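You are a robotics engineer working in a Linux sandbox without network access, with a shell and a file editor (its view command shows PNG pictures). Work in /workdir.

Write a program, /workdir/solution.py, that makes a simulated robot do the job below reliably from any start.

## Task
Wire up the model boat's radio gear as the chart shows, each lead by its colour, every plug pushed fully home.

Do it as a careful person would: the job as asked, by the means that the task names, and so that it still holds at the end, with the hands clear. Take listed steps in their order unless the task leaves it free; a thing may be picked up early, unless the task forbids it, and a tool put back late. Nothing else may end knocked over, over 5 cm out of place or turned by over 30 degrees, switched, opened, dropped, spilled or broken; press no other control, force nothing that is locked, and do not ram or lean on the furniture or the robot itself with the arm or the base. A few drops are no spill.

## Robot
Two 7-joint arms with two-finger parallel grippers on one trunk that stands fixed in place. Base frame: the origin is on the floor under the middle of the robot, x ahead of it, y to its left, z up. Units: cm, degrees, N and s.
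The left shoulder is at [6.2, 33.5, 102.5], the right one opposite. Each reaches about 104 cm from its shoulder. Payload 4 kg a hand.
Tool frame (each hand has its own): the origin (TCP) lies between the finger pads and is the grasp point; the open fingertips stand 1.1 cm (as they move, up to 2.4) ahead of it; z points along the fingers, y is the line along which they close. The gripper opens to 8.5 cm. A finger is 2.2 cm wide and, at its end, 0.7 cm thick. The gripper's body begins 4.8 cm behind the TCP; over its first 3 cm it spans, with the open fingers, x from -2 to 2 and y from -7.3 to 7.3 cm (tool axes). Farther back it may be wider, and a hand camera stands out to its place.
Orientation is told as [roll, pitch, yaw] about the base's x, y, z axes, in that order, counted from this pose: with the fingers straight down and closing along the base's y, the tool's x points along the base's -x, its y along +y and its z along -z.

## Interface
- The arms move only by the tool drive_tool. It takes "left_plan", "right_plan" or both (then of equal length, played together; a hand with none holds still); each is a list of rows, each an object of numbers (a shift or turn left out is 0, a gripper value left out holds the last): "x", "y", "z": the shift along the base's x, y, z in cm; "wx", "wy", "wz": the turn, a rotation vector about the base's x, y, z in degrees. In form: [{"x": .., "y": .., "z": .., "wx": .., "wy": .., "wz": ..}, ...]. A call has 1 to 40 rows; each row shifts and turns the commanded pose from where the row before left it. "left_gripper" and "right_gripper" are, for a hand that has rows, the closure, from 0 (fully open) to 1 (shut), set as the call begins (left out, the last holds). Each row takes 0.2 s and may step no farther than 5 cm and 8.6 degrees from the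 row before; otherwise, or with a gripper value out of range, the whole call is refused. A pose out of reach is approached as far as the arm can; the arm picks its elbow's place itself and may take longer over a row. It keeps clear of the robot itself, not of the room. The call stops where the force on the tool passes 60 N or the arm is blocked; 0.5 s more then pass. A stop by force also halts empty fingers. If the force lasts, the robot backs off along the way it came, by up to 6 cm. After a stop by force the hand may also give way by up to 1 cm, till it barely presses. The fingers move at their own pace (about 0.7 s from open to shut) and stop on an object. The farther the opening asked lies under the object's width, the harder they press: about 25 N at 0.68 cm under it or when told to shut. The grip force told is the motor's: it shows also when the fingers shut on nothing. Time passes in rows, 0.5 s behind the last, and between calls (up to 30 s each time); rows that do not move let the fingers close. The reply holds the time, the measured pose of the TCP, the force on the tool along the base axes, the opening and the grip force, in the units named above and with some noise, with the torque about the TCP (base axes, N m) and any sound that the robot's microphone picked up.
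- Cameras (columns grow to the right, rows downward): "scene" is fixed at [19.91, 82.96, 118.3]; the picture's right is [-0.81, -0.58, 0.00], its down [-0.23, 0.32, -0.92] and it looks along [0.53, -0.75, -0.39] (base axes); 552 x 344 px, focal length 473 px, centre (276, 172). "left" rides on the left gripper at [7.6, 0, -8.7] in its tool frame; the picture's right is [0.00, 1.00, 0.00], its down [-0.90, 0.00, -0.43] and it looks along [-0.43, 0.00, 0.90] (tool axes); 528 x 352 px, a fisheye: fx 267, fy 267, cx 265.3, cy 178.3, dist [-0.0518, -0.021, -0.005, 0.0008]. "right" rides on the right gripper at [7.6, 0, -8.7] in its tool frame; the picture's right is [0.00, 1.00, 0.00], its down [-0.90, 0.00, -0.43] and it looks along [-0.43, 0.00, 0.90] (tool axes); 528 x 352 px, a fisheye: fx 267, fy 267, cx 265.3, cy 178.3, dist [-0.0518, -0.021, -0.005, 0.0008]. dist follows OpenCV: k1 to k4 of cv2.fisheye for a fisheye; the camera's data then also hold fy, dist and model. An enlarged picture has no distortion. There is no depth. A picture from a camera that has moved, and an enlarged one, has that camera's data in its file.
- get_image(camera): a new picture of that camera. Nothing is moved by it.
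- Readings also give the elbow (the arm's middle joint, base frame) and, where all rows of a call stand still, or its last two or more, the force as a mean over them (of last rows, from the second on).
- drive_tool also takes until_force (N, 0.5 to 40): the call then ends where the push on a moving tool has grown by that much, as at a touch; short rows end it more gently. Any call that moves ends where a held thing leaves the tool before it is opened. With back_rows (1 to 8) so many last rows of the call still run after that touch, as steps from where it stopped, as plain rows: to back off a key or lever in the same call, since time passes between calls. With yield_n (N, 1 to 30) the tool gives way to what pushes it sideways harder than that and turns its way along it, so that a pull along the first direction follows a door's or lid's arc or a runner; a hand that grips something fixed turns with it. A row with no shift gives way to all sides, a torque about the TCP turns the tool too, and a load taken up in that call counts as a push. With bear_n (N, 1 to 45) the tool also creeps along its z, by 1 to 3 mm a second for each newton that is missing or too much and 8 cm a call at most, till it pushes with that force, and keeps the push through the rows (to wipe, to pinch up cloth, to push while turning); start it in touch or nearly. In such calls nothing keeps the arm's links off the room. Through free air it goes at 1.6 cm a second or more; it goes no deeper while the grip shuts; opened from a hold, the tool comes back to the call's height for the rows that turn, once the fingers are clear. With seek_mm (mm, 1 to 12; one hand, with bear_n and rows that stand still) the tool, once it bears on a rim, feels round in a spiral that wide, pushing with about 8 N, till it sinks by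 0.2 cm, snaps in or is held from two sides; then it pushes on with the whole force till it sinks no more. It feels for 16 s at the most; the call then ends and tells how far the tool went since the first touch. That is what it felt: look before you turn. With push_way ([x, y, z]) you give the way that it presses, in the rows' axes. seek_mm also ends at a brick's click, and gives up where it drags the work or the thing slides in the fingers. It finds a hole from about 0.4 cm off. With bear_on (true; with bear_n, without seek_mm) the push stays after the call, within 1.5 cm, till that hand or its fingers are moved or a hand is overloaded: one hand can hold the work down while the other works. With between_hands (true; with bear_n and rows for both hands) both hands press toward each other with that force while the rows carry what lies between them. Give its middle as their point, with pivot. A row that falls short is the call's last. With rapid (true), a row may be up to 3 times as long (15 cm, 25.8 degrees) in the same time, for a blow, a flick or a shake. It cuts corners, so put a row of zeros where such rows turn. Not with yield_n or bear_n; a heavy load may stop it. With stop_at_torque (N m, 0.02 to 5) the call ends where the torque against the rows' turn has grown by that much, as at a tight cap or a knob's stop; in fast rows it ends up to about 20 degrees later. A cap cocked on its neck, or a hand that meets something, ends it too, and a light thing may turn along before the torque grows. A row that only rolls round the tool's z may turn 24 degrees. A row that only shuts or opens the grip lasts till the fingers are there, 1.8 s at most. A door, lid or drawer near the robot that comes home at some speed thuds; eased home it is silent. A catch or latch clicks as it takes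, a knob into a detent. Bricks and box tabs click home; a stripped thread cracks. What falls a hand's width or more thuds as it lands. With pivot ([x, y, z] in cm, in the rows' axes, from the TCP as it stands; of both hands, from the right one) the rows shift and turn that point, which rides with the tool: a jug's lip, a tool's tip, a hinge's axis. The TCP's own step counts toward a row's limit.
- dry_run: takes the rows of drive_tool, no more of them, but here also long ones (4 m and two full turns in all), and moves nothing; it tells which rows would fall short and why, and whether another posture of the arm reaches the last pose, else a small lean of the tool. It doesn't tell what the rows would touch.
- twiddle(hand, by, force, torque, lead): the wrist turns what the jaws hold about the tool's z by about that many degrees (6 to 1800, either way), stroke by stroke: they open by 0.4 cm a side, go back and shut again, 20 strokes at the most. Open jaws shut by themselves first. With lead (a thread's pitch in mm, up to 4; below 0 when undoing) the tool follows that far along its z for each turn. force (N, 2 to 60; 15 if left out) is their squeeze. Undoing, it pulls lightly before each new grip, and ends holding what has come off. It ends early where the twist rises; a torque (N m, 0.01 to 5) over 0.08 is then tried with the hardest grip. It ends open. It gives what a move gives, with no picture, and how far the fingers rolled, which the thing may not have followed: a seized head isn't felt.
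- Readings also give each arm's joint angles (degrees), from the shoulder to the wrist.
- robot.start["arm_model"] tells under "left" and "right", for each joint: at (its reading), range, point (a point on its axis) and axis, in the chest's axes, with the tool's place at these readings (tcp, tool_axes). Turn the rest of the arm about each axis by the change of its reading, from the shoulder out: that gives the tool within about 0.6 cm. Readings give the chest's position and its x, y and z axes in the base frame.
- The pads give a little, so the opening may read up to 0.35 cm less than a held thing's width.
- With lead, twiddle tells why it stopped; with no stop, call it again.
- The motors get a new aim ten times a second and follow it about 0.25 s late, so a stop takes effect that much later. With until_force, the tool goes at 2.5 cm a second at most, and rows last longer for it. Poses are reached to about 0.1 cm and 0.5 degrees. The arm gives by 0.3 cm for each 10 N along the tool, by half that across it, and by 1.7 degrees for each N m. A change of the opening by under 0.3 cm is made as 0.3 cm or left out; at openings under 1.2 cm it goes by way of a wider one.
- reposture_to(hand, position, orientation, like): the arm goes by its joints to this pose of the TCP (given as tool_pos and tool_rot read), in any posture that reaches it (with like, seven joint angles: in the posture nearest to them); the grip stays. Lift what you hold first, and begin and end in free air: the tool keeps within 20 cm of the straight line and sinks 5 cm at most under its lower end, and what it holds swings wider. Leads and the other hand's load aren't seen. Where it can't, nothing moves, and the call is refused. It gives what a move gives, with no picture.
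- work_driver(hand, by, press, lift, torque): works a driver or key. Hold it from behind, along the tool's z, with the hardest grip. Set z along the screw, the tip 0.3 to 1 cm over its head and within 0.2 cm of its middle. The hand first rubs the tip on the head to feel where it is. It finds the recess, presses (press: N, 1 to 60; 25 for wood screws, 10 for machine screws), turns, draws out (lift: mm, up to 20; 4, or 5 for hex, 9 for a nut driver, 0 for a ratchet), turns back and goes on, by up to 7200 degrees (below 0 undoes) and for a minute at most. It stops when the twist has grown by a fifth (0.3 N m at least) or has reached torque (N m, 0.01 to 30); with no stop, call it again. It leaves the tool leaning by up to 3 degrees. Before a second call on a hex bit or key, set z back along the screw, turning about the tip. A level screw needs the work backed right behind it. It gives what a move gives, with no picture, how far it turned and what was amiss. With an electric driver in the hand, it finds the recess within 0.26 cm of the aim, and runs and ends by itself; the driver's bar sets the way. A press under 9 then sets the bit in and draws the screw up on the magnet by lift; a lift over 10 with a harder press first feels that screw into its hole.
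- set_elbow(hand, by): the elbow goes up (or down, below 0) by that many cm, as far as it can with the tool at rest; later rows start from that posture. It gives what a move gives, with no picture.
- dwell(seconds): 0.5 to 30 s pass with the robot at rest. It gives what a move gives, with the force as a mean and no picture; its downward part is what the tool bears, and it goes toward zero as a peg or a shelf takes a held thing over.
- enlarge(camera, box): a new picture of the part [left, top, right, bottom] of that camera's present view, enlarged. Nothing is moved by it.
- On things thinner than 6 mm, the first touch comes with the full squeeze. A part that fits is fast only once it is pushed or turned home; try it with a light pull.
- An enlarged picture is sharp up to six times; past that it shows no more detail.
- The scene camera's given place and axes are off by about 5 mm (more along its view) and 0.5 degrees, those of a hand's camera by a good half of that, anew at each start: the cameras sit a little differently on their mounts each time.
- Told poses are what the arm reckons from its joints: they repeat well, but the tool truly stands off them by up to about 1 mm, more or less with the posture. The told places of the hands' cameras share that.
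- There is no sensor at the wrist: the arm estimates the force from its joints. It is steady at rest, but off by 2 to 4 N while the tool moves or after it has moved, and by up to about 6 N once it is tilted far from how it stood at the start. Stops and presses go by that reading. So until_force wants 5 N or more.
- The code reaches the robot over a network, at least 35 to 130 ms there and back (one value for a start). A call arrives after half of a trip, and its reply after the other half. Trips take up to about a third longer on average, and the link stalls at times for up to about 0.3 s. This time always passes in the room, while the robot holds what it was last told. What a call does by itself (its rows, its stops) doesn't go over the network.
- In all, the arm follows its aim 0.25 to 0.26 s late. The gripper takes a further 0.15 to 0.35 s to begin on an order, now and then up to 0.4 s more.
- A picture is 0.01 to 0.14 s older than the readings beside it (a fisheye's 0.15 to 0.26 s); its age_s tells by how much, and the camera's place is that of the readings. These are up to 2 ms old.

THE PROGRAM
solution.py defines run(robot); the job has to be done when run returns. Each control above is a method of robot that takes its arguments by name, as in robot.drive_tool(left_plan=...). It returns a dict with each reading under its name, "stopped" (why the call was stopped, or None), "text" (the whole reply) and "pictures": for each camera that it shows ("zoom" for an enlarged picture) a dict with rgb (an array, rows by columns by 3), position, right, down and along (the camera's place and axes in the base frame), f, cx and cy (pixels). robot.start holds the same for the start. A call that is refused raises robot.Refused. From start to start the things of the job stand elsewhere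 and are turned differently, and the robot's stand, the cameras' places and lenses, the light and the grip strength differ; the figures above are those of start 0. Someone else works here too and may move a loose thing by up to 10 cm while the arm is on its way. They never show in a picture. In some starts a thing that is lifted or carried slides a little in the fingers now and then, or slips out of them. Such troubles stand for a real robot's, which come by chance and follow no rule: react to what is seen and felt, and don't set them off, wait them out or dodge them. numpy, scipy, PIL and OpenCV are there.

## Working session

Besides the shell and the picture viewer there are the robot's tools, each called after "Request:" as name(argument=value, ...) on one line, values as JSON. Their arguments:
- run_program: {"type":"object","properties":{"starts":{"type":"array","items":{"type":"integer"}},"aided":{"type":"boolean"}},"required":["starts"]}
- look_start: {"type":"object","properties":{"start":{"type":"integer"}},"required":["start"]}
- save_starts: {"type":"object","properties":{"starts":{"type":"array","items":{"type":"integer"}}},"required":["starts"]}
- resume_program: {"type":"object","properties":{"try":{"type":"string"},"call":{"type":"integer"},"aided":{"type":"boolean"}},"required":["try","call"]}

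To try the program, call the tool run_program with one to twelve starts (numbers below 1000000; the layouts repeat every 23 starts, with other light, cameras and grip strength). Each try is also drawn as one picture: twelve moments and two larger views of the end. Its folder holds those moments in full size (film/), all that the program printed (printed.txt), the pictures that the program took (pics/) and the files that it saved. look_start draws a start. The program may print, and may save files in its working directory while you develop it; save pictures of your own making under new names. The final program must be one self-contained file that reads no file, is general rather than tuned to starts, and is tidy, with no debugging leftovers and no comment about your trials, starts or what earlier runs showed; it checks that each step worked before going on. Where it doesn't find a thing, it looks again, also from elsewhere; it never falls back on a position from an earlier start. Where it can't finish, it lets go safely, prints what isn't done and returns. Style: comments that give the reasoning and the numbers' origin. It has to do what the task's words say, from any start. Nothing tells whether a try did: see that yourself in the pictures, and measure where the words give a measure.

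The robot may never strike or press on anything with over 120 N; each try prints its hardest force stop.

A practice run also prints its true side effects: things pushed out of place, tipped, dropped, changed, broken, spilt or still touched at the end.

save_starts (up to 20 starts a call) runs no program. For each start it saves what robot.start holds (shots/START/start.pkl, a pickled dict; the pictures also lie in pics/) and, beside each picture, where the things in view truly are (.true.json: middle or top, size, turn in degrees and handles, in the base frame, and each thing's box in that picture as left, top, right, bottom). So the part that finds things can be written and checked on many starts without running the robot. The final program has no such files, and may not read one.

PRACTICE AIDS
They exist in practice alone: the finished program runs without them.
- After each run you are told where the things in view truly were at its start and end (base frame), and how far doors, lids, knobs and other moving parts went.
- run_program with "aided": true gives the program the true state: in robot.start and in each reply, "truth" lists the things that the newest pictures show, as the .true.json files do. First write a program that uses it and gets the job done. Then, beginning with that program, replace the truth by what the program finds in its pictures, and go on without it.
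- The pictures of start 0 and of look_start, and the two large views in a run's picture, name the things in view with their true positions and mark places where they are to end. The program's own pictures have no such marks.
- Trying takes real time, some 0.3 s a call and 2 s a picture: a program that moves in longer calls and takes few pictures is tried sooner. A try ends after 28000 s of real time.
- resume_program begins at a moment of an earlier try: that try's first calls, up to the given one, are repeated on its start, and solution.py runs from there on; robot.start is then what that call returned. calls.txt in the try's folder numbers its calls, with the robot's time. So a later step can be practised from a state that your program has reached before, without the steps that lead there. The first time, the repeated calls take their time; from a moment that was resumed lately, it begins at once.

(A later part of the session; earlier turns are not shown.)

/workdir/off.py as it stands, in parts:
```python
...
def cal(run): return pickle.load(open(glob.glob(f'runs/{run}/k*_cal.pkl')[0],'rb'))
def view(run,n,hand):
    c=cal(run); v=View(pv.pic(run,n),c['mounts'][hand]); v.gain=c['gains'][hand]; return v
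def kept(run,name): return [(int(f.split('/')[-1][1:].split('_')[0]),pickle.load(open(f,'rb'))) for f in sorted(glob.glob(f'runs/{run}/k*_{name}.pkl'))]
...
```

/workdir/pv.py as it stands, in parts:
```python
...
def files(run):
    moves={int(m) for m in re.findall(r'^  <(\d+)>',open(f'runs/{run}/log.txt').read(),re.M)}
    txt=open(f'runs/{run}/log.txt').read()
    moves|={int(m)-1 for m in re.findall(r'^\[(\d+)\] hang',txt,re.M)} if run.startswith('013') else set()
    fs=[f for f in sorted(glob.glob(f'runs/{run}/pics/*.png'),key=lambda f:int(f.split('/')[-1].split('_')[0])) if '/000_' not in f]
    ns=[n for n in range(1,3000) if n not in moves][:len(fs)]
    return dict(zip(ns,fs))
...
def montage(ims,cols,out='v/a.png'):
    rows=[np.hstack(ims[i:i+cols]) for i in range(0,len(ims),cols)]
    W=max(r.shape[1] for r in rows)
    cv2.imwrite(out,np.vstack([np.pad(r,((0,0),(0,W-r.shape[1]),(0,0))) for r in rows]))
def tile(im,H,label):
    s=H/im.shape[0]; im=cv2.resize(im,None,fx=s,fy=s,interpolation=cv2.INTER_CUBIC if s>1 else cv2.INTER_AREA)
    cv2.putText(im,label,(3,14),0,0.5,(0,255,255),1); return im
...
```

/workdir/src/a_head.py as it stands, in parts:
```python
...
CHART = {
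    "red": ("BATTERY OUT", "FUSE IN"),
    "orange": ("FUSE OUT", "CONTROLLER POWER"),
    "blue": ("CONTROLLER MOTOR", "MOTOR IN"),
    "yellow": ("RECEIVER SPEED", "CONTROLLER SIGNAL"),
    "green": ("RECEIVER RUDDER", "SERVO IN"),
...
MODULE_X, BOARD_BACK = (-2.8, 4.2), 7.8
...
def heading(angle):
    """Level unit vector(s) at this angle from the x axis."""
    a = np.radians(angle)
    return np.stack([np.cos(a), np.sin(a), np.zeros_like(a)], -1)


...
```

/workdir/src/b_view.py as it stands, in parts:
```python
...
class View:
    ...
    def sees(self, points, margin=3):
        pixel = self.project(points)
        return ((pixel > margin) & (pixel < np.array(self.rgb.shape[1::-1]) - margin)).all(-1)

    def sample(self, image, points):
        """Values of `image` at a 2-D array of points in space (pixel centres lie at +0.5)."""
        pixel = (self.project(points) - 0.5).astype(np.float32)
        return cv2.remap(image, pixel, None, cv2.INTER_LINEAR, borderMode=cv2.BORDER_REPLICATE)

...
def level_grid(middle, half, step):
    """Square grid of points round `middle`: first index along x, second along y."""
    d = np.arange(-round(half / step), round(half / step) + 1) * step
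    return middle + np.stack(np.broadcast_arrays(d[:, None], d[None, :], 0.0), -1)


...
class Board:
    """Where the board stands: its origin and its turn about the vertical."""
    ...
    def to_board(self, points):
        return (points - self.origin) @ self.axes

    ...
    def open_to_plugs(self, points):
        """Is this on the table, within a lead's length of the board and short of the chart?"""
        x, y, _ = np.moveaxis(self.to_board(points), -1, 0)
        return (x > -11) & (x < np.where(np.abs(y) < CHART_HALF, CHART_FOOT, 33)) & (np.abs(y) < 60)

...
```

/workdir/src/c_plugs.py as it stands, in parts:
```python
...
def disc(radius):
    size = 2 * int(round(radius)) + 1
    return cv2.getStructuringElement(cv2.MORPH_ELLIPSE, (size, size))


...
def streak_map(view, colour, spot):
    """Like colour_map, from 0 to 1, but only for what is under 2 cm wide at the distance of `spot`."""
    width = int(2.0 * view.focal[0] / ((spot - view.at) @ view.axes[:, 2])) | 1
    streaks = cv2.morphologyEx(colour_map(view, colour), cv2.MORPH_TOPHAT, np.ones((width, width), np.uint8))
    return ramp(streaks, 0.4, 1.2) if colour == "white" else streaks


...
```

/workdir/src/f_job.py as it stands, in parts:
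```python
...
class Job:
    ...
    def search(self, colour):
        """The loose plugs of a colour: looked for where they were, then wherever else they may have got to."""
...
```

```bash
cd /workdir && cat pv.py; grep -v '^  <' runs/022_start37/log.txt | awk '{match($0,/[0-9]+/); n=substr($0,RSTART,RLENGTH)+0; if(n>=322&&n<=530)print}' | grep -E "yellow|INSPECT|LAYOUT|FETCH" | cut -c1-170
```

```text
import sys,re,glob,cv2,numpy as np,json
def files(run):
    moves={int(m) for m in re.findall(r'^  <(\d+)>',open(f'runs/{run}/log.txt').read(),re.M)}
    txt=open(f'runs/{run}/log.txt').read()
    moves|={int(m)-1 for m in re.findall(r'^\[(\d+)\] hang',txt,re.M)} if run.startswith('013') else set()
    fs=[f for f in sorted(glob.glob(f'runs/{run}/pics/*.png'),key=lambda f:int(f.split('/')[-1].split('_')[0])) if '/000_' not in f]
    ns=[n for n in range(1,3000) if n not in moves][:len(fs)]
    return dict(zip(ns,fs))
def pic(run,n):
    f=files(run)[n]; d=json.load(open(f[:-4]+'.json')); d['rgb']=cv2.imread(f)[:,:,::-1].copy(); return d
def montage(ims,cols,out='v/a.png'):
    rows=[np.hstack(ims[i:i+cols]) for i in range(0,len(ims),cols)]
    W=max(r.shape[1] for r in rows)
    cv2.imwrite(out,np.vstack([np.pad(r,((0,0),(0,W-r.shape[1]),(0,0))) for r in rows]))
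def tile(im,H,label):
    s=H/im.shape[0]; im=cv2.resize(im,None,fx=s,fy=s,interpolation=cv2.INTER_CUBIC if s>1 else cv2.INTER_AREA)
    cv2.putText(im,label,(3,14),0,0.5,(0,255,255),1); return im
if __name__=='__main__':
    cols,H=int(sys.argv[1]),int(sys.argv[2]); ims=[]
    for a in sys.argv[3:]:
        if '_' in a: run=a; F=files(run); continue
        n=max(k for k in F if k<=int(a))
        ims.append(tile(cv2.imread(F[n]),H,f'{run[4:]}:{n}'))
    montage(ims,cols)
[329]    yellow 0.87[ 75.7 -10.3   0.7 268.3   0.1] 0.74[ 66.3 -10.4   1.9 293.5  -2.9]
[329] CONNECT yellow RECEIVER SPEED right [ 75.65 -10.3   74.61 268.34   0.  ] 14 []
[364]    yellow 0.34[67.1 -9.1  3.1 -2.5 35.1]
[370]    yellow 0.50[67.1 -9.2  3.3 -1.3 20.9]
[384]    yellow 0.62[67.1 -9.2  3.1  0.7 32.2]
[389] INSPECT {'CONTROLLER SIGNAL'}
[395]    yellow 0.67[66.9 -9.1  3.3 -3.4 34.5]
[395] LAYOUT RECEIVER SPEED [  77.15    8.92   74.61 -147.45    0.  ]
[457]    yellow 0.64[66.4 -9.2  2.5 49.  15.7] 0.39[ 60.6  -1.4   6.5 354.   70.5]
[465]    yellow 0.75[66.7 -9.2  2.3 49.8 19. ]
[465] FETCH yellow [66.68 -9.19 76.1  49.84 19.01] 10
[471]    yellow 0.64[66.7 -9.2  2.6 49.2 15.5]
[495]    yellow 0.43[ 61.   -1.5   6.8 358.2  75.2]
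[509]    yellow 0.42[ 69.6 -12.6   2.   51.3  77.1]
[514] INSPECT {'CONTROLLER SIGNAL'}
[520]    yellow 0.42[60.8 -1.5  6.7 -0.8 68.6] 0.36[ 69.2 -12.7   0.8  43.9  73.1]
[520] LAYOUT RECEIVER SPEED [  77.15    8.92   74.61 -147.45    0.  ]
```

```bash
cd /workdir && python3 pv.py 3 400 022_start37 325 329 362 457 463 509 && cp v/a.png v/b.png; sed -n 1,400p runs/022_start37/log.txt | grep -E "CONNECT|option|^\[[0-9]+\]    (yellow|green)" | cut -c1-150 | sed -n 14,60p
```

```text
[128]   option left [ 76.79   7.92  74.61 119.85   0.  ] (14, array([-0.38,  0.  ,  2.14])) 0.0 clutter 0.0
[128]   option right [ 76.79   7.92  74.61 119.85   0.  ] None inf clutter 0.0
[128] CONNECT blue MOTOR IN left [ 76.79   7.92  74.61 119.85   0.  ] 14 []
[165]    yellow 0.36[ 74.6 -16.4   0.5 336.3  -6.3] 0.31[ 77.2 -11.5   0.7 326.2  14.2]
[165]    green 0.94[ 75.5 -26.3   0.4 367.5   1.4] 0.90[ 74.8 -20.9   0.4 363.7   1.2]
[165]   option left [ 75.55 -26.29  74.61 367.55   0.  ] None inf clutter 0.0
[165]   option right [ 75.55 -26.29  74.61 367.55   0.  ] (0, array([-0.46,  0.  ,  1.79])) 5.0 clutter 0.0
[165]   option left [ 74.84 -20.87  74.61 363.69   0.  ] None inf clutter 0.0
[165]   option right [ 74.84 -20.87  74.61 363.69   0.  ] (0, array([-0.46,  0.  ,  1.79])) 5.0 clutter 0.0
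[165] CONNECT green RECEIVER RUDDER right [ 74.84 -20.87  74.61 363.69   0.  ] 0 []
[211]    yellow 0.64[ 71.6 -14.5   2.1 297.2  36.1]
[211]    green 0.94[ 75.3 -22.1   0.7 101.7  -1.7]
[211]   option left [ 75.3  -22.1   74.61 101.73   0.  ] None inf clutter 0.17
[211]   option right [ 75.3  -22.1   74.61 101.73   0.  ] (14, array([-0.38,  0.  ,  2.14])) 0.0 clutter 0.17
[211] CONNECT green SERVO IN right [ 75.3  -22.1   74.61 101.73   0.  ] 14 []
[246]   option left [75.09 26.77 74.61 29.95  0.  ] (0, array([-0.46,  0.  ,  1.79])) 5.0 clutter 0.0
[246]   option right [75.09 26.77 74.61 29.95  0.  ] None inf clutter 0.0
[246]   option left [77.84 21.96 74.61 30.2   0.  ] (-4, array([-0.44,  0.  ,  1.83])) 5.5 clutter 0.0
[246]   option right [77.84 21.96 74.61 30.2   0.  ] None inf clutter 0.0
[246] CONNECT red FUSE IN left [75.09 26.77 74.61 29.95  0.  ] 0 []
[293]   option left [ 76.29  21.78  74.61 118.62   0.  ] (14, array([-0.38,  0.  ,  2.14])) 0.0 clutter 0.0
[293]   option right [ 76.29  21.78  74.61 118.62   0.  ] None inf clutter 0.0
[293] CONNECT red BATTERY OUT left [ 76.29  21.78  74.61 118.62   0.  ] 14 []
[329]    yellow 0.87[ 75.7 -10.3   0.7 268.3   0.1] 0.74[ 66.3 -10.4   1.9 293.5  -2.9]
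[329]   option left [ 75.65 -10.3   74.61 268.34   0.  ] None inf clutter 0.0
[329]   option right [ 75.65 -10.3   74.61 268.34   0.  ] (14, array([-0.38,  0.  ,  2.14])) 0.0 clutter 0.0
[329] CONNECT yellow RECEIVER SPEED right [ 75.65 -10.3   74.61 268.34   0.  ] 14 []
```

View /workdir/v/b.png

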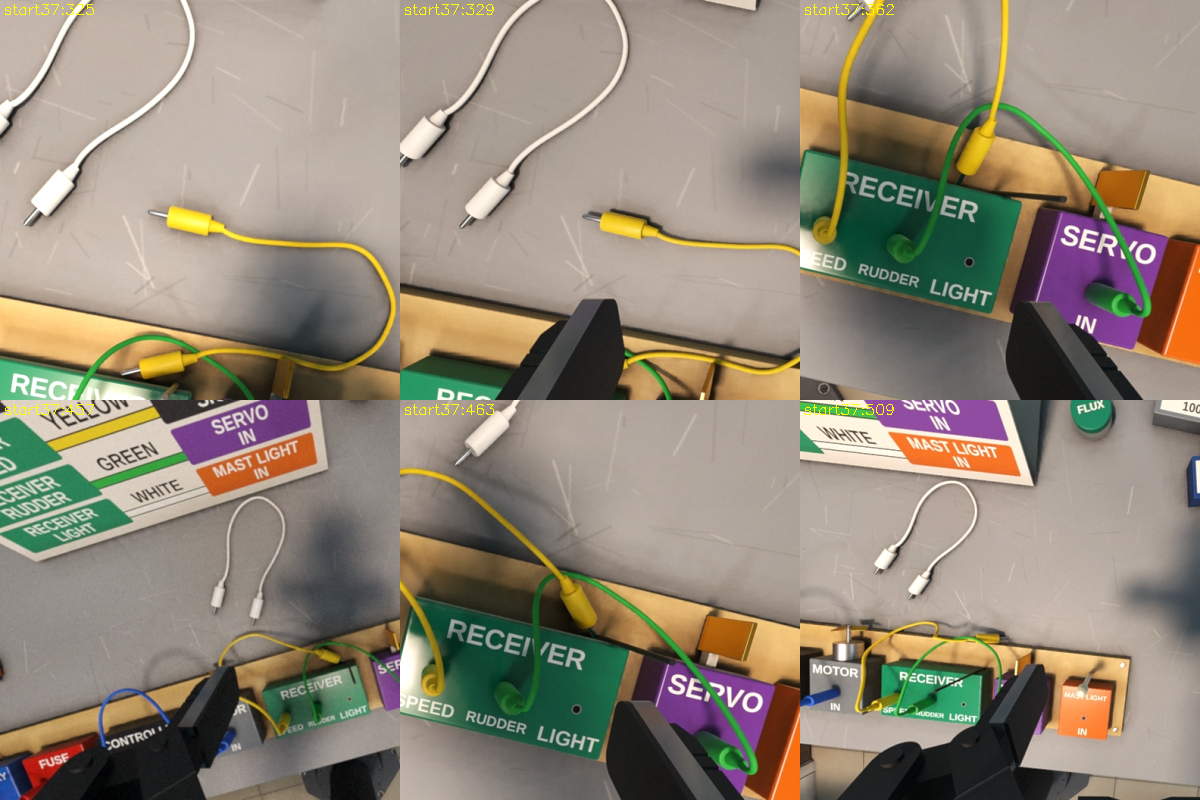

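```bash
cd /workdir && f(){ echo "== $1 $2"; grep -v '^  <' runs/022_start$1/log.txt | awk -v a=$2 -v b=$3 '{match($0,/[0-9]+/); n=substr($0,RSTART,RLENGTH)+0; if(n>=a&&n<=b)print}' | grep -E "CONNECT|hold|swivel|touch|wall|hole|first|seek|push|trouble" | sed 's/   */ /g; s/\[ /[/g' | cut -c1-130; }; f 24 216 242; f 24 595 625; f 27 206 220; f 29 139 174; f 38 452 481; f 38 1211 1226
```

```text
== 24 216
[216] CONNECT yellow RECEIVER SPEED right [79.81 -18.29 74.63 335.42 0. ] -8 []
[221] touch -0.11
[224] hold 0.58 [-0.42 0. 1.92] -7.9 => [-0.45 0.07 1.91] -7.5 
[225] wall [4.2 -7.7 2.5] 18 52
[235] swivel 2.61 -0.04 [8.4 -0.9 2.3]
[237] hold 0.49 [-0.44 0.07 2.09] 15.0 => [-0.69 0.09 2.43] 34.2 
[239] hold 0.47 [-0.44 0.07 2.09] 15.0 => [-0.66 0.08 2.41] 34.2 
[241] hold 0.46 [-0.44 0.07 2.09] 15.0 => [-0.68 0.08 2.43] 34.2 
[242] trouble: the yellow plug does not go into RECEIVER SPEED
== 24 595
[595] CONNECT white RECEIVER LIGHT right [78.67 -2.05 74.63 349.84 0. ] -15 []
[603] touch -0.12
[606] hold 0.61 [-0.34 -0. 1.97] -15.0 => [-0.31 0.04 1.96] -16.2 
[607] wall [4.2 -9.8 2.5] 0 40
[618] swivel 3.03 -0.74 [10.7 0.1 -0.2]
[620] hold 0.62 [-0.31 0.04 2.13] 15.0 => [-0.2 0.07 2.28] 45.3 
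[622] hold 0.58 [-0.31 0.04 2.13] 15.0 => [-0.15 0.08 2.24] 45.5 
[624] hold 0.59 [-0.31 0.04 2.13] 15.0 => [-0.15 0.09 2.24] 45.5 
[625] trouble: the white plug does not go into RECEIVER LIGHT
== 27 206
[206] CONNECT green RECEIVER RUDDER right [78.91 -23.28 75.08 141.39 20.33] 22 []
[212] touch -0.03
[215] hold 0.43 [-0.46 0. 1.79] 22.0 => [0.29 0.05 1.59] 3.1 
[217] hold 0.42 [-0.46 0. 1.79] 22.0 => [0.3 0.05 1.59] 3.1 
[219] hold 0.38 [-0.46 0. 1.79] 22.0 => [0.3 0.05 1.59] 3.3 
[220] trouble: the green plug does not go into RECEIVER RUDDER
== 29 139
[139] CONNECT yellow RECEIVER SPEED right [85.44 -21.08 74.68 17.46 0. ] -15 []
[146] touch -0.02
[149] hold 0.57 [-0.48 0. 2.08] -15.1 => [-0.53 0.02 2.06] -14.0 
[150] wall [4.2 -7.7 2.5] 18 46
[160] swivel 2.73 -0.68 [6.3 1.5 1.8]
[162] hold 0.42 [-0.53 0.02 2.33] 15.0 => [0.02 0.05 2.19] 26.8 
[164] hold 0.4 [-0.53 0.02 2.33] 15.0 => [-0.11 0.01 2.27] 24.9 
[166] hold 0.41 [-0.53 0.02 2.33] 15.0 => [-0.12 -0. 2.29] 25.6 
[170] hold 0.42 [-0.12 -0. 2.29] 25.6 => [0.22 0.02 2.08] 37.9 
[172] hold 0.4 [-0.12 -0. 2.29] 25.6 => [0.15 -0.01 2.12] 37.8 
[174] hold 0.39 [-0.12 -0. 2.29] 25.6 => [0.17 -0.01 2.1 ] 37.8 
[174] trouble: the yellow plug does not go into RECEIVER SPEED
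== 38 452
[452] CONNECT white MAST LIGHT IN right [74.47 -2. 74.64 7.77 0. ] -8 []
[460] touch -0.06
[463] hold 0.57 [-0.51 -0. 1.9 ] -8.0 => [-0.5 -0.04 1.9 ] -7.3 
[464] wall [4.2 -25.9 3.1] -18 40
[474] swivel 2.6 -0.58 [8.8 -0.3 2.2]
[476] hold 0.51 [-0.49 -0.04 2.09] 15.0 => [-0.55 -0.17 2.5 ] 44.7 
[478] hold 0.5 [-0.49 -0.04 2.09] 15.0 => [-0.61 -0.18 2.55] 44.6 
[480] hold 0.47 [-0.49 -0.04 2.09] 15.0 => [-0.63 -0.18 2.58] 44.7 
[481] trouble: the white plug does not go into MAST LIGHT IN
== 38 1211
[1211] CONNECT red BATTERY OUT left [69.92 13.99 75.43 59.77 38.72] 14 []
[1218] touch 0.05
[1221] hold 0.45 [-0.45 -0. 1.74] 14.1 => [0.36 0.09 1.4 ] 29.8 
[1223] hold 0.38 [-0.45 -0. 1.74] 14.1 => [0.27 0.11 1.48] 27.3 
[1225] hold 0.39 [-0.45 -0. 1.74] 14.1 => [0.29 0.11 1.44] 30.2 
[1226] trouble: the red plug does not go into BATTERY OUT
```

```bash
cd /workdir && cat > v/sw.py <<'EOF'
import re,sys,glob,numpy as np
for d in sorted(glob.glob(f'runs/{sys.argv[1]}_*')):
    L=open(d+'/log.txt').read().splitlines()
    for i,l in enumerate(L):
        if re.match(r'\[\d+\]\s+swivel',l):
            j=i-1
            while 'wall' not in L[j]: j-=1
            lean=L[j].split()[-1]
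            k=j
            while '=>' not in L[k]: k-=1
            h0=re.search(r'=> \[(.*?)\] (\S+)',L[k])
            steps=[]; m=i-1
            while ' n=3 ' in L[m]: steps.insert(0,L[m]); m-=1
            def P(s): return np.array([float(x) for x in re.search(r'\[(.*?)\]',s)[1].split(',')]), np.array([float(x) for x in re.search(r'F \[(.*?)\]',s)[1].split(',')])
            p0,f0=P(L[m]); out=''
            for s in steps:
                p,f=P(s); out+=f" {np.linalg.norm((p-p0)[:2]):.2f}/{np.linalg.norm((f-f0)[:2]):.0f}"
            n=i+1
            while '=>' not in L[n]: n+=1
            h1=re.search(r'=> \[(.*?)\] (\S+)',L[n])
            g=re.search(r' g \S+ (\S+)',L[m])[1]
            c=j
            while 'CONNECT' not in L[c] and 'LAYOUT' not in L[c]: c-=1
            a0=[float(x) for x in h0[1].split()]; a1=[float(x) for x in h1[1].split()]
            print(d[-2:],l.split()[0],L[c].split()[2][:3],'g',g[:2],'L',lean,f"{a0[0]:.2f},{a0[2]:.2f} {float(h0[2]):.0f} -> {a1[0]:.2f},{a1[2]:.2f} {float(h1[2]):.0f} |",l.split()[3],'|',out)
EOF
python3 v/sw.py 022
```

```text
23 [75] blu g 29 L 52 -0.61,1.85 -6 -> -0.52,2.01 12 | 0.04 |  0.59/4 0.79/11 1.08/13 1.42/13
23 [155] red g 29 L 46 -0.58,1.82 -1 -> -0.47,1.93 12 | 0.04 |  0.43/4 0.62/11 0.86/13 0.96/14 1.10/17
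23 [261] gre g 29 L 46 -0.55,1.83 0 -> -0.56,1.99 15 | 0.06 |  0.40/5 0.73/10 1.01/12 1.23/13
23 [347] yel g 29 L 46 -0.48,1.97 -14 -> -0.70,2.39 25 | -0.2 |  0.44/6 0.72/10 1.18/14 1.98/10
23 [459] ora g 29 L 46 -0.56,1.88 -5 -> -0.44,2.01 12 | 0.05 |  0.57/2 0.70/9 0.99/12 1.23/14 1.33/14
23 [650] whi g 29 L 40 -0.50,1.91 -9 -> -0.41,2.04 9 | 0.02 |  0.60/2 0.72/9 1.06/13 1.23/17 1.44/15
24 [77] blu g 31 L 46 -0.55,1.81 -1 -> -0.45,1.95 15 | -0.06 |  0.47/5 0.54/13 0.81/16 0.96/18 1.08/19 1.22/20
24 [235] yel g 31 L 52 -0.45,1.91 -8 -> -0.69,2.43 34 | -0.04 |  0.47/3 0.66/10 1.13/14 1.78/8
24 [353] red g 30 L 52 -0.45,1.87 -5 -> -0.42,2.03 16 | 0.04 |  0.43/5 0.65/13 0.99/18 1.26/19 1.38/21
24 [534] ora g 31 L 46 -0.50,1.81 -2 -> -0.33,1.94 17 | -0.08 |  0.50/4 0.60/11 0.83/15 0.97/17 1.07/19 1.34/18
24 [618] whi g 30 L 40 -0.31,1.96 -16 -> -0.20,2.28 45 | -0.74 |  0.50/3 0.73/10 0.96/16 1.25/19 2.25/11
24 [658] whi g 30 L 40 -0.47,1.88 -7 -> -0.46,2.07 14 | 0.01 |  0.44/4 0.62/11 0.97/15 1.27/16 1.43/16
26 [198] blu g 35 L 46 -0.67,1.83 -2 -> -0.61,1.98 12 | 0.01 |  0.57/3 0.66/10 0.90/12 1.07/15 1.18/18 1.23/18
26 [283] yel g 36 L 46 -0.50,1.81 0 -> -0.52,1.98 16 | 0.02 |  0.45/6 0.75/10 1.06/13 1.26/14 1.35/14
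26 [382] red g 36 L 52 -0.42,1.86 -5 -> -0.28,1.97 15 | -0.02 |  0.46/5 0.58/13 0.97/18 1.18/19 1.37/18
26 [464] ora g 35 L 46 -0.58,1.82 -1 -> -0.53,1.95 14 | 0.01 |  0.55/3 0.64/11 0.89/14 1.10/16 1.17/17 1.28/17
26 [572] whi g 35 L 40 -0.54,1.87 -4 -> -0.50,2.05 16 | 0.01 |  0.37/4 0.65/12 0.96/15 1.15/14 1.32/15
27 [76] blu g 25 L 52 -0.48,1.92 -9 -> -0.39,2.09 15 | 0.05 |  0.56/3 0.68/12 1.08/16 1.53/16
27 [158] gre g 25 L 58 -0.49,1.95 -12 -> -0.41,2.18 16 | -0.01 |  0.44/3 0.79/8 1.31/13 1.97/9
27 [290] red g 25 L 52 -0.49,1.86 -5 -> -0.40,2.03 17 | -0.16 |  0.49/5 0.63/13 0.90/17 1.17/19 1.25/20 1.48/18
27 [373] yel g 25 L 46 -0.64,1.83 -0 -> -0.60,2.03 17 | -0.03 |  0.36/6 0.66/10 0.95/13 1.21/13 1.33/12
27 [600] whi g 25 L 40 -0.44,1.89 -8 -> -0.42,2.09 16 | -0.02 |  0.33/5 0.55/12 0.93/16 1.37/16
29 [74] gre g 44 L 46 -0.51,1.84 1 -> -0.51,1.99 15 | -0.0 |  0.37/7 0.54/13 0.84/16 0.95/17 1.16/18
29 [160] yel g 44 L 46 -0.53,2.06 -14 -> 0.02,2.19 27 | -0.68 |  0.46/4 0.68/10 1.05/15 2.40/6
29 [214] red g 44 L 46 -0.53,1.82 -1 -> -0.42,1.95 15 | -0.06 |  0.40/3 0.48/11 0.73/15 0.92/18 1.07/19 1.21/19
29 [297] whi g 44 L 40 -0.47,1.84 1 -> -0.42,1.95 13 | 0.02 |  0.44/4 0.50/12 0.80/15 0.95/16 1.03/18 1.13/20
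29 [452] blu g 44 L 58 -0.47,1.97 -10 -> -0.72,2.33 22 | -0.21 |  0.36/6 0.56/13 0.93/18 1.75/13
29 [630] yel g 44 L 46 -0.60,1.82 0 -> -0.51,1.95 13 | 0.03 |  0.52/3 0.65/10 0.92/14 1.17/15 1.33/17
31 [104] yel g 33 L 52 -0.47,1.84 -7 -> -0.40,2.04 17 | 0.0 |  0.39/5 0.64/11 1.10/14 1.67/13
31 [233] yel g 34 L 52 -0.38,1.93 -7 -> -0.36,2.09 16 | 0.06 |  0.43/7 0.72/13 1.15/16 1.66/13
31 [281] blu g 33 L 40 -0.49,1.86 -6 -> -0.34,1.96 9 | 0.04 |  0.47/5 0.56/12 0.72/17 0.87/20 1.09/22 1.19/22
31 [333] blu g 33 L 40 -0.22,1.64 4 -> -0.16,1.65 9 | 0.06 |  0.47/3 0.52/7 0.53/11 0.63/15 0.69/17 0.79/20
31 [380] ora g 34 L 46 -0.57,1.80 -1 -> -0.50,1.92 12 | 0.05 |  0.43/3 0.50/11 0.76/15 0.91/17 1.03/17 1.08/20
31 [634] gre g 33 L 46 -0.47,1.84 -0 -> -0.42,1.98 18 | -0.0 |  0.26/6 0.58/12 0.88/14 0.97/15 1.13/15
31 [714] whi g 33 L 40 -0.44,1.97 -15 -> -0.32,2.21 19 | -0.12 |  0.33/6 0.54/14 0.87/18 1.65/14
33 [76] red g 25 L 46 -0.45,1.80 -1 -> -0.41,1.91 15 | -0.04 |  0.45/5 0.51/11 0.77/15 0.90/17 1.03/18 1.17/18
33 [182] blu g 26 L 46 -0.58,1.81 -1 -> -0.52,1.93 12 | 0.02 |  0.48/4 0.53/11 0.83/14 0.94/15 1.13/18
33 [384] ora g 25 L 46 -0.60,1.84 -1 -> -0.56,2.00 15 | -0.04 |  0.45/4 0.58/11 0.86/15 1.02/16 1.11/17 1.29/16
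33 [560] whi g 25 L 40 -0.53,1.97 -17 -> -0.18,2.20 28 | -0.8 |  0.57/4 0.65/12 1.03/15 1.47/17 2.41/9
33 [648] yel g 26 L 46 -0.45,1.96 -11 -> -0.43,2.22 18 | -0.0 |  0.34/7 0.66/12 1.11/15 1.74/14
34 [75] whi g 37 L 46 -0.41,1.83 0 -> -0.46,2.01 19 | -0.05 |  0.33/7 0.66/12 0.98/15 1.11/16 1.29/16
34 [156] gre g 36 L 46 -0.47,1.83 0 -> -0.46,2.02 19 | -0.1 |  0.39/6 0.63/9 0.96/13 1.12/15 1.33/15
34 [312] red g 36 L 58 -0.45,1.93 -13 -> -0.25,2.11 14 | -0.27 |  0.41/3 0.72/10 1.21/12 1.88/8
34 [440] blu g 36 L 46 -0.55,1.82 -1 -> -0.50,1.93 12 | 0.02 |  0.36/3 0.57/10 0.78/13 0.98/16 1.11/17
34 [532] yel g 37 L 46 -0.50,1.83 -0 -> -0.48,2.02 18 | -0.07 |  0.35/5 0.64/11 1.00/12 1.12/14 1.34/14
35 [76] blu g 38 L 58 -0.54,1.91 -9 -> -0.49,2.12 14 | -0.05 |  0.49/1 0.64/11 1.02/14 1.55/14
35 [208] yel g 37 L 46 -0.52,1.83 1 -> -0.51,2.01 18 | -0.04 |  0.34/6 0.56/13 0.92/15 1.13/18 1.32/17
35 [291] red g 37 L 52 -0.59,1.86 -5 -> -0.60,2.08 16 | 0.01 |  0.46/5 0.64/12 0.99/17 1.27/18 1.43/19
35 [375] whi g 37 L 46 -0.62,1.83 0 -> -0.57,2.00 15 | 0.01 |  0.39/5 0.63/12 0.98/13 1.14/16 1.22/16
35 [480] gre g 37 L 40 -0.54,1.84 0 -> -0.39,1.94 16 | -0.08 |  0.42/2 0.53/11 0.76/14 0.98/15 1.01/16 1.26/16
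36 [76] blu g 26 L 46 -0.52,1.82 -1 -> -0.41,1.92 11 | 0.02 |  0.53/4 0.60/11 0.81/12 1.00/15 1.14/16
36 [179] whi g 25 L 46 -0.46,1.83 0 -> -0.39,1.98 18 | -0.09 |  0.38/5 0.63/9 0.88/12 1.08/13 1.24/12
36 [286] red g 26 L 46 -0.52,1.82 -0 -> -0.35,1.90 12 | 0.01 |  0.46/3 0.54/10 0.76/14 0.97/16 1.08/17
36 [368] yel g 26 L 46 -0.51,1.84 1 -> -0.54,2.01 17 | -0.02 |  0.39/5 0.67/9 0.95/13 1.27/12
36 [417] yel g 25 L 40 -0.45,1.66 5 -> -0.43,1.81 19 | -0.11 |  0.36/4 0.54/10 0.76/13 0.85/13 1.10/12
36 [465] ora g 25 L 46 -0.52,1.87 -5 -> -0.50,2.06 18 | -0.1 |  0.42/4 0.63/10 0.91/13 1.20/14 1.46/12
36 [590] gre g 26 L 40 -0.61,1.87 -0 -> -0.59,2.06 17 | -0.03 |  0.42/4 0.67/10 0.91/11 1.04/13 1.21/12
37 [101] blu g 28 L 46 -0.64,1.84 -1 -> -0.53,1.96 12 | 0.03 |  0.50/3 0.53/10 0.76/15 0.98/16 1.04/19 1.12/21
37 [185] gre g 28 L 46 -0.56,1.85 0 -> -0.56,2.04 17 | -0.03 |  0.41/5 0.69/11 0.92/15 1.12/18 1.30/16
37 [267] red g 29 L 46 -0.60,1.82 -2 -> -0.44,1.93 12 | 0.0 |  0.42/5 0.54/12 0.76/14 0.94/17 1.01/19 1.13/19
37 [868] whi g 28 L 40 -0.47,1.93 -14 -> -0.20,2.10 23 | -0.5 |  0.58/3 0.75/12 1.06/17 1.38/20 2.08/12
37 [958] ora g 28 L 46 -0.58,1.85 -5 -> -0.45,2.00 14 | -0.03 |  0.51/3 0.64/11 0.98/14 1.19/17 1.35/18 1.48/18
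37 [1094] yel g 28 L 40 -0.46,1.81 0 -> -0.60,2.00 16 | 0.05 |  0.33/7 0.61/12 0.94/16 1.20/15
38 [76] blu g 24 L 52 -0.56,1.87 -5 -> -0.53,2.04 14 | 0.03 |  0.45/4 0.63/10 0.98/14 1.27/16 1.38/16
38 [194] gre g 24 L 40 -0.56,1.81 -0 -> -0.56,2.00 17 | -0.02 |  0.37/6 0.66/11 0.91/14 1.06/15 1.22/15
38 [474] whi g 24 L 40 -0.50,1.90 -7 -> -0.55,2.50 45 | -0.58 |  0.44/7 0.71/11 0.98/15 1.43/16 2.09/9
38 [519] yel g 24 L 46 -0.53,1.87 -4 -> -0.50,2.03 13 | 0.06 |  0.38/5 0.66/10 1.04/12 1.26/12
38 [1035] whi g 25 L 46 -0.50,1.61 -1 -> -0.40,1.73 14 | 0.04 |  0.37/7 0.71/12 0.97/13 1.18/14
```

```bash
cd /workdir && cat off.py sub.py; cat v/dets.py | head -40; ls runs/022_start37 | grep look | head -5; python3 pv.py 1 700 022_start37 41; ls runs/022_start37/pics | head -40 | tr '\n' ' '
```

```text
import sys,glob,pickle,time,json,numpy as np,pv
exec(''.join(open(f).read() for f in sorted(glob.glob('src/[a-e]_*.py'))))
np.set_printoptions(precision=2,suppress=True,linewidth=200)
def note(*a): print(*a)
def keep(*a): pass
def cal(run): return pickle.load(open(glob.glob(f'runs/{run}/k*_cal.pkl')[0],'rb'))
def view(run,n,hand):
    c=cal(run); v=View(pv.pic(run,n),c['mounts'][hand]); v.gain=c['gains'][hand]; return v
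def kept(run,name): return [(int(f.split('/')[-1][1:].split('_')[0]),pickle.load(open(f,'rb'))) for f in sorted(glob.glob(f'runs/{run}/k*_{name}.pkl'))]
def draw(v,plug,im=None,col=(0,255,0)):
    im=v.rgb[:,:,::-1].copy() if im is None else im
    u=plug.pin; s=unit(np.cross(u,plug.at-v.at)); m=np.cross(u,s); L=PIN_LENGTH[plug.colour in POWER_LEADS]
    a=np.linspace(0,2*np.pi,24)[:,None]
    for t,r in ((1.3,.63),(-1.3,.6),(-2.3,.25),(1.3+L-.03,0.1)):
        for p in v.project(plug.at+t*u+r*(np.cos(a)*s+np.sin(a)*m)): cv2.circle(im,(int(p[0]),int(p[1])),1,col,-1)
    return im
def sub(f, *pairs):
    s=open(f).read()
    for a,b in pairs:
        assert s.count(a)==1,(f,a,s.count(a))
        s=s.replace(a,b)
    open(f,'w').write(s)
def cut(f,a,b,new):
    s=open(f).read(); i=s.index(a); j=s.index(b,i) if b else len(s); open(f,'w').write(s[:i]+new+s[j:])
import re,sys,glob,pickle,numpy as np
col=sys.argv[1]; rows=[]
for run in sorted(sum([glob.glob(f'runs/{p}_start*') for p in sys.argv[2:]],[])):
    b=pickle.load(open(glob.glob(run+'/k*_cal.pkl')[0],'rb'))['board']
    for l in open(run+'/log.txt'):
        m=re.match(r'\[(\d+)\]    (\w+) (.*)',l)
        if m and (m[2]==col or (col=='other' and m[2] in 'red orange blue yellow green'.split())):
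            for s,p in re.findall(r'([\d.]+)\[(.*?)\]',m[3]):
                p=[float(x) for x in p.split()]
                rows.append((float(s),p[0]-b[0],p[1]-b[1],p[2],p[4],int(m[1]),int(run.split('start')[1])))
r=np.array(rows); np.save('v/dets.npy',r)
for name,k in (('table',(r[:,3]<1.6)&(r[:,1]>7.8)),('low on board',(r[:,3]<2.8)&(r[:,1]<=7.8)),('air behind',(r[:,3]>=1.6)&(r[:,1]>7.8)),('over board',(r[:,3]>=2.8)&(r[:,1]<=7.8))):
    print(f'{name:14s}',np.histogram(r[k,0],[.3,.42,.5,.55,.6,.65,.7,.75,.8,.85,1.01])[0])
k035_look.pkl
k041_look.pkl
k049_look.pkl
k056_look.pkl
k062_look.pkl
000_left.json 000_left.png 000_right.json 000_right.png 000_scene.json 000_scene.png 002_scene.json 002_scene.png 003_left.json 003_left.png 004_right.json 004_right.png 006_zoom.json 006_zoom.png 007_zoom.json 007_zoom.png 010_zoom.json 010_zoom.png 011_zoom.json 011_zoom.png 013_zoom.json 013_zoom.png 014_zoom.json 014_zoom.png 017_zoom.json 017_zoom.png 018_zoom.json 018_zoom.png 020_zoom.json 020_zoom.png 021_zoom.json 021_zoom.png 024_zoom.json 024_zoom.png 025_zoom.json 025_zoom.png 027_zoom.json 027_zoom.png 028_zoom.json 028_zoom.png 
```

View /workdir/v/a.png

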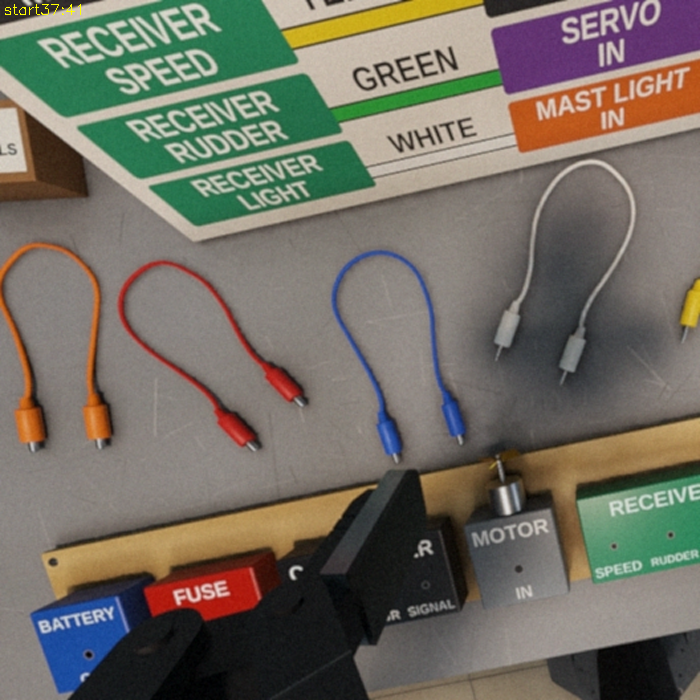

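```bash
cd /workdir && cat > v/cross.py <<'EOF'
import sys; sys.path.insert(0,'.')
from off import *
def crossings(view, board, spot, half):
    step = 0.1
    grid = level_grid(np.r_[spot[:2], board.table + 0.4], half, step)
    valid = view.sees(grid) & board.open_to_plugs(grid) & (board.to_board(grid)[..., 0] > BOARD_BACK)
    shown = {c: ((view.sample(streak_map(view, c, spot), grid) > 0.5) & valid).astype(np.uint8) for c in CHART}
    def between(mask, reach):
        out = np.zeros_like(mask)
        for way in heading(np.arange(0, 180, 10.0))[:, :2]:
            both = np.ones_like(mask)
            for d in reach:
                for sign in (-1, 1):
                    both &= np.roll(mask, np.rint(sign * d / step * way).astype(int), (0, 1))
            out |= both
        return out
    broken = {c: (between(m, (0.6, 1.0)) | between(m, (1.1, 1.5))) & ~cv2.dilate(m, disc(1)) & 1 for c, m in shown.items()}
    running = {c: between(m, (0.5, 1.0, 1.5)) & m for c, m in shown.items()}
    return Counter({(a, b): int((running[a] & broken[b]).sum()) for a in CHART for b in CHART if a != b}), shown
for run in sys.argv[1:]:
    c=cal(run); board=Board(c['board']); F=pv.files(run); tot=Counter(); per={}
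    t=time.time()
    for n,k in kept(run,'look')[:3]:
        ns=[m for m in F if m<=n][-3:]
        hand=k['hand']
        for m in ns:
            v=view(run,m,hand); cr,shown=crossings(v,board,k['spot'],k['half'])
            for p,x in cr.items():
                if x: per.setdefault(p,[]).append(x)
    print(run,per,round(time.time()-t))
EOF
python3 v/cross.py 022_start{23,24,26,27,29,31,33,34,35,36,37,38} 016_start{2,5,7,9}
```

```text
022_start23 {('red', 'white'): [46, 33, 12], ('orange', 'white'): [12, 3, 8], ('blue', 'white'): [18, 31, 23, 9, 5], ('yellow', 'white'): [2, 35, 4, 4], ('green', 'white'): [3, 9]} 2
022_start24 {('red', 'white'): [7, 1, 2, 44, 10, 48], ('blue', 'white'): [17, 6, 14, 28, 21, 31], ('orange', 'white'): [1], ('yellow', 'white'): [34, 7, 22, 4, 24], ('green', 'white'): [16]} 1
022_start26 {('red', 'orange'): [2], ('red', 'white'): [25, 32, 20, 3, 9], ('orange', 'white'): [2], ('blue', 'white'): [9], ('yellow', 'white'): [19, 1], ('green', 'white'): [2]} 1
022_start27 {('red', 'white'): [17, 5, 8, 8], ('orange', 'white'): [1], ('blue', 'white'): [15, 35, 16, 7, 31], ('yellow', 'white'): [6, 2, 1], ('green', 'white'): [38, 31, 17]} 1
022_start29 {('red', 'orange'): [1, 3], ('red', 'white'): [6, 7, 19], ('orange', 'white'): [6, 1, 13], ('blue', 'white'): [25, 16, 24], ('yellow', 'white'): [14, 12, 2, 3, 4], ('green', 'white'): [3, 4, 5]} 1
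022_start31 {('red', 'orange'): [3, 3, 5], ('red', 'white'): [125, 76, 1, 5, 2], ('orange', 'red'): [9, 10, 10], ('orange', 'white'): [67, 34, 15, 1, 3], ('white', 'red'): [4, 5], ('blue', 'white'): [14, 16], ('yellow', 'white'): [3, 3, 30, 6], ('green', 'white'): [7]} 1
022_start33 {('red', 'white'): [14, 29, 2], ('blue', 'white'): [8, 5], ('orange', 'white'): [2, 5], ('yellow', 'white'): [2, 33, 13]} 1
022_start34 {('red', 'blue'): [8, 4, 4, 6, 1, 4], ('red', 'white'): [91, 65, 72, 58, 38, 52], ('orange', 'white'): [1, 4], ('blue', 'white'): [78, 65, 84, 108, 70, 134], ('white', 'blue'): [3, 2], ('white', 'red'): [1, 2], ('yellow', 'white'): [17, 5, 13], ('green', 'white'): [3, 11]} 1
022_start35 {('red', 'white'): [24, 23, 7, 24, 13], ('blue', 'white'): [2, 4, 1, 5], ('yellow', 'white'): [2, 83, 92], ('green', 'white'): [20, 27, 16]} 1
022_start36 {('red', 'white'): [4, 1, 1], ('blue', 'white'): [24, 15, 32]} 1
022_start37 {('red', 'white'): [1], ('orange', 'white'): [24, 9, 29], ('blue', 'white'): [3, 7], ('yellow', 'white'): [2, 13, 8], ('green', 'yellow'): [1], ('green', 'white'): [21, 11, 10], ('white', 'yellow'): [2]} 1
022_start38 {('red', 'white'): [5, 3, 37, 22, 18, 3], ('orange', 'white'): [12, 22, 18], ('blue', 'white'): [18, 43, 27], ('yellow', 'white'): [23, 8, 26], ('green', 'white'): [31, 28, 21]} 1
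016_start2 {('red', 'white'): [10, 5, 1, 2, 3, 6], ('orange', 'white'): [33, 11, 8], ('blue', 'white'): [2, 5], ('white', 'blue'): [11, 10, 9], ('yellow', 'white'): [26, 37], ('green', 'white'): [8, 14]} 1
016_start5 {('orange', 'red'): [11, 12, 12], ('orange', 'white'): [101, 63, 89], ('white', 'red'): [3, 1, 3], ('white', 'orange'): [2, 1], ('blue', 'white'): [2, 4, 1, 1], ('yellow', 'white'): [7, 32, 37, 42, 17, 15], ('white', 'yellow'): [3, 4, 8, 16]} 1
016_start7 {('red', 'white'): [17, 15, 29, 20, 4], ('orange', 'white'): [1, 2], ('blue', 'white'): [40, 10, 30], ('white', 'red'): [1], ('yellow', 'white'): [20, 5], ('green', 'white'): [1]} 1
016_start9 {('red', 'white'): [19, 11, 25, 13, 2], ('orange', 'white'): [22, 13, 4], ('blue', 'white'): [7, 14, 19], ('yellow', 'white'): [15, 6, 7, 4]} 1
```

```bash
cd /workdir && cat > v/flat.py <<'EOF'
import sys; sys.path.insert(0,'.')
from off import *
ims=[]
for a in sys.argv[1:]:
    run,i=a.split(':'); c=cal(run); board=Board(c['board']); F=pv.files(run)
    n,k=kept(run,'look')[int(i)]
    m=[m for m in F if m<=n][-2]
    v=view(run,m,k['hand']); g=level_grid(np.r_[k['spot'][:2]+[5,0],board.table+.4],20,0.1)
    ims.append(pv.tile(v.sample(v.rgb,g)[::-1,::-1,::-1][60:340].copy(),280,a))
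pv.montage(ims,3)
EOF
python3 v/flat.py 022_start26:0 022_start29:0 022_start29:2 022_start31:0 022_start31:1 022_start34:0 022_start34:1 022_start37:2 016_start2:1 016_start5:0 016_start5:1 016_start7:0
```

```text
(no output)
```

View /workdir/v/a.png

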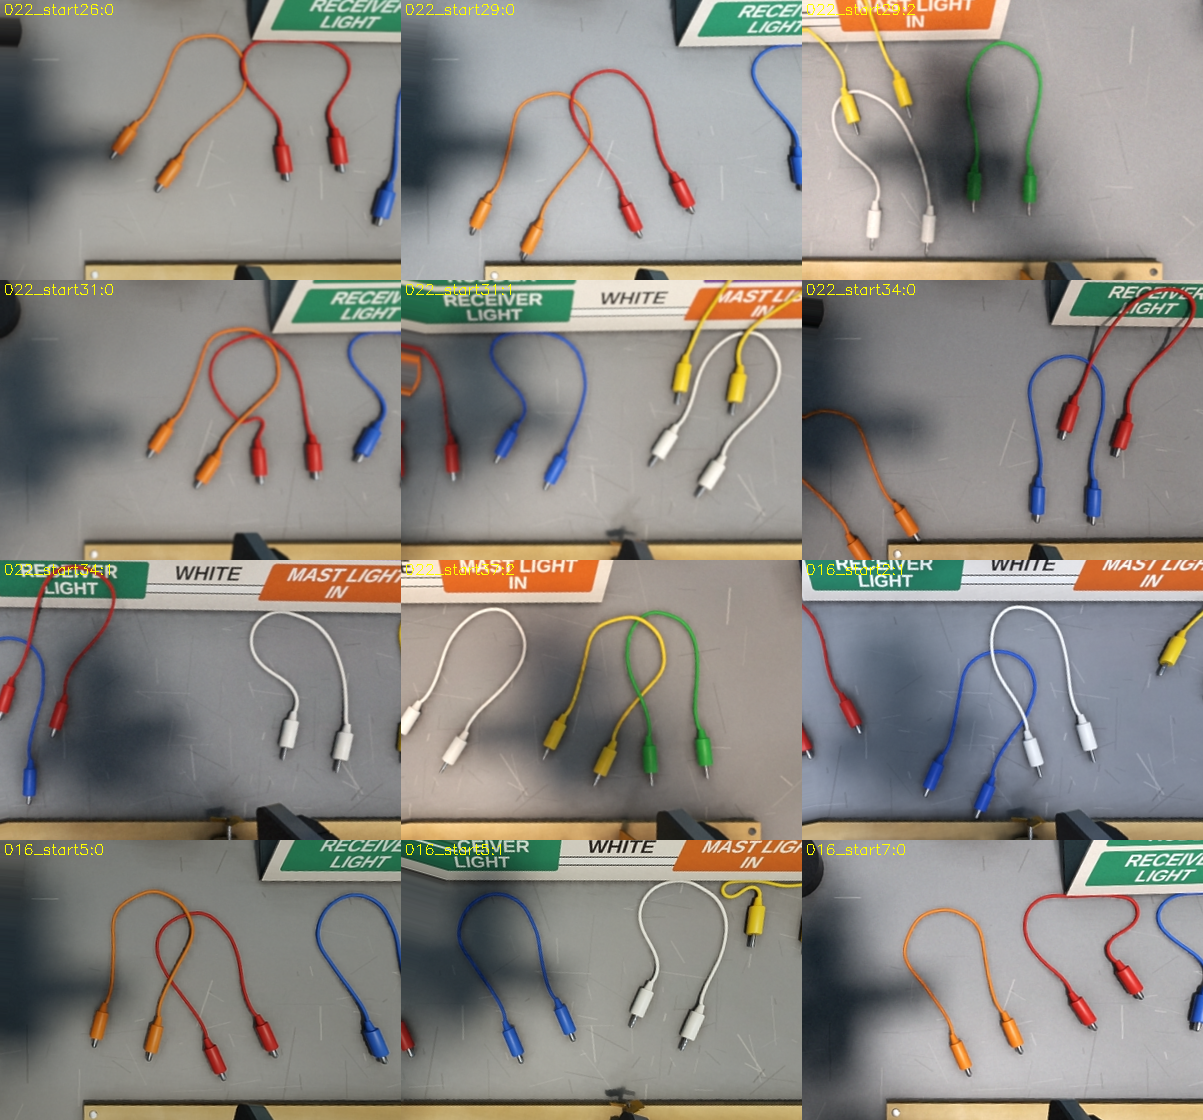

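```bash
cd /workdir && grep -v '^  <' runs/022_start38/log.txt | awk '{match($0,/[0-9]+/); n=substr($0,RSTART,RLENGTH)+0; if(n>=130&&n<=170)print}' | sed 's/   */ /g; s/\[ /[/g'| cut -c1-150; python3 pv.py 3 400 022_start38 135 166 363
```

```text
[137] red 0.94[74.8 26.2 0.7 337. -2.7] 0.87[72.6 21.1 0.7 337. -2.7]
[137] orange 0.91[72. 30.9 0.8 7.6 3.4] 0.51[71.2 36.3 1. 371.2 -8.1]
[137] white 0.50[64.1 19.3 5. 87.9 75.8] 0.38[66.2 27.4 8.6 300.7 60.8]
[137] option left [74.83 26.2 74.64 337.05 0. ] (0, array([-0.46, 0. , 1.79])) 5.0 clutter 0.0
[137] option right [74.83 26.2 74.64 337.05 0. ] None inf clutter 0.0
[137] option left [72.63 21.11 74.64 337.05 0. ] (0, array([-0.46, 0. , 1.79])) 5.0 clutter 0.0
[137] option right [72.63 21.11 74.64 337.05 0. ] None inf clutter 0.0
[143] red 0.84[72.6 21.1 0.7 338.1 3.7] 0.80[74.8 26.2 0.7 336.4 -1.8] 0.30[58.8 29.2 4.1 346.1 63.8]
[143] orange 0.77[71.2 36.3 0.9 7.3 1.7] 0.75[72. 30.9 0.8 8.1 1.6]
[143] white 0.55[63.8 24.8 4.4 12.7 66.8] 0.40[67.4 31.6 7. 163.3 82.1] 0.40[64.1 19.8 6.7 207. 73.8]
[143] SHIFT red left [74.83 26.2 74.64 337.05 0. ] -15 to [79.27 35.2 74.64 337.05 0. ]
[146] close 0.98 [0.02 -0.14 -0. -0.61 0. ]
[148] touch 0.03
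[151] hold 0.59 [-0.51 -0. 1.96] -15.3 => [-0.44 0.08 1.98] -16.1 
[162] red 0.93[79.3 35.5 0.8 334. -2.3] 0.92[72.7 21.5 0.6 5.9 1.3]
[162] orange 0.91[72. 30.9 0.8 8.1 0.5] 0.91[71.3 36.3 0.9 7.9 1.1]
[162] white 0.37[68.8 22.9 7.1 106.4 62.9] 0.35[75.8 30.8 0.3 189.3 13.8] 0.34[67.7 28.7 3.3 220.4 42.1]
[168] red 0.92[79.3 35.5 0.7 333.2 -2.3]
[168] orange 0.88[71.3 36.3 0.8 8.3 -3.7] 0.88[72. 30.9 0.7 7.7 -1.3]
[168] white 0.40[69.9 35. 1.5 -19.3 72.2] 0.39[74.2 37.5 0.4 178.5 0. ] 0.34[79.2 37.3 0.9 40.8 72.1]
[168] option left [79.34 35.5 74.64 333.22 0. ] (-4, array([-0.44, 0. , 1.83])) 5.5 clutter 0.25
[168] option right [79.34 35.5 74.64 333.22 0. ] None inf clutter 0.25
[168] WAIT red
```

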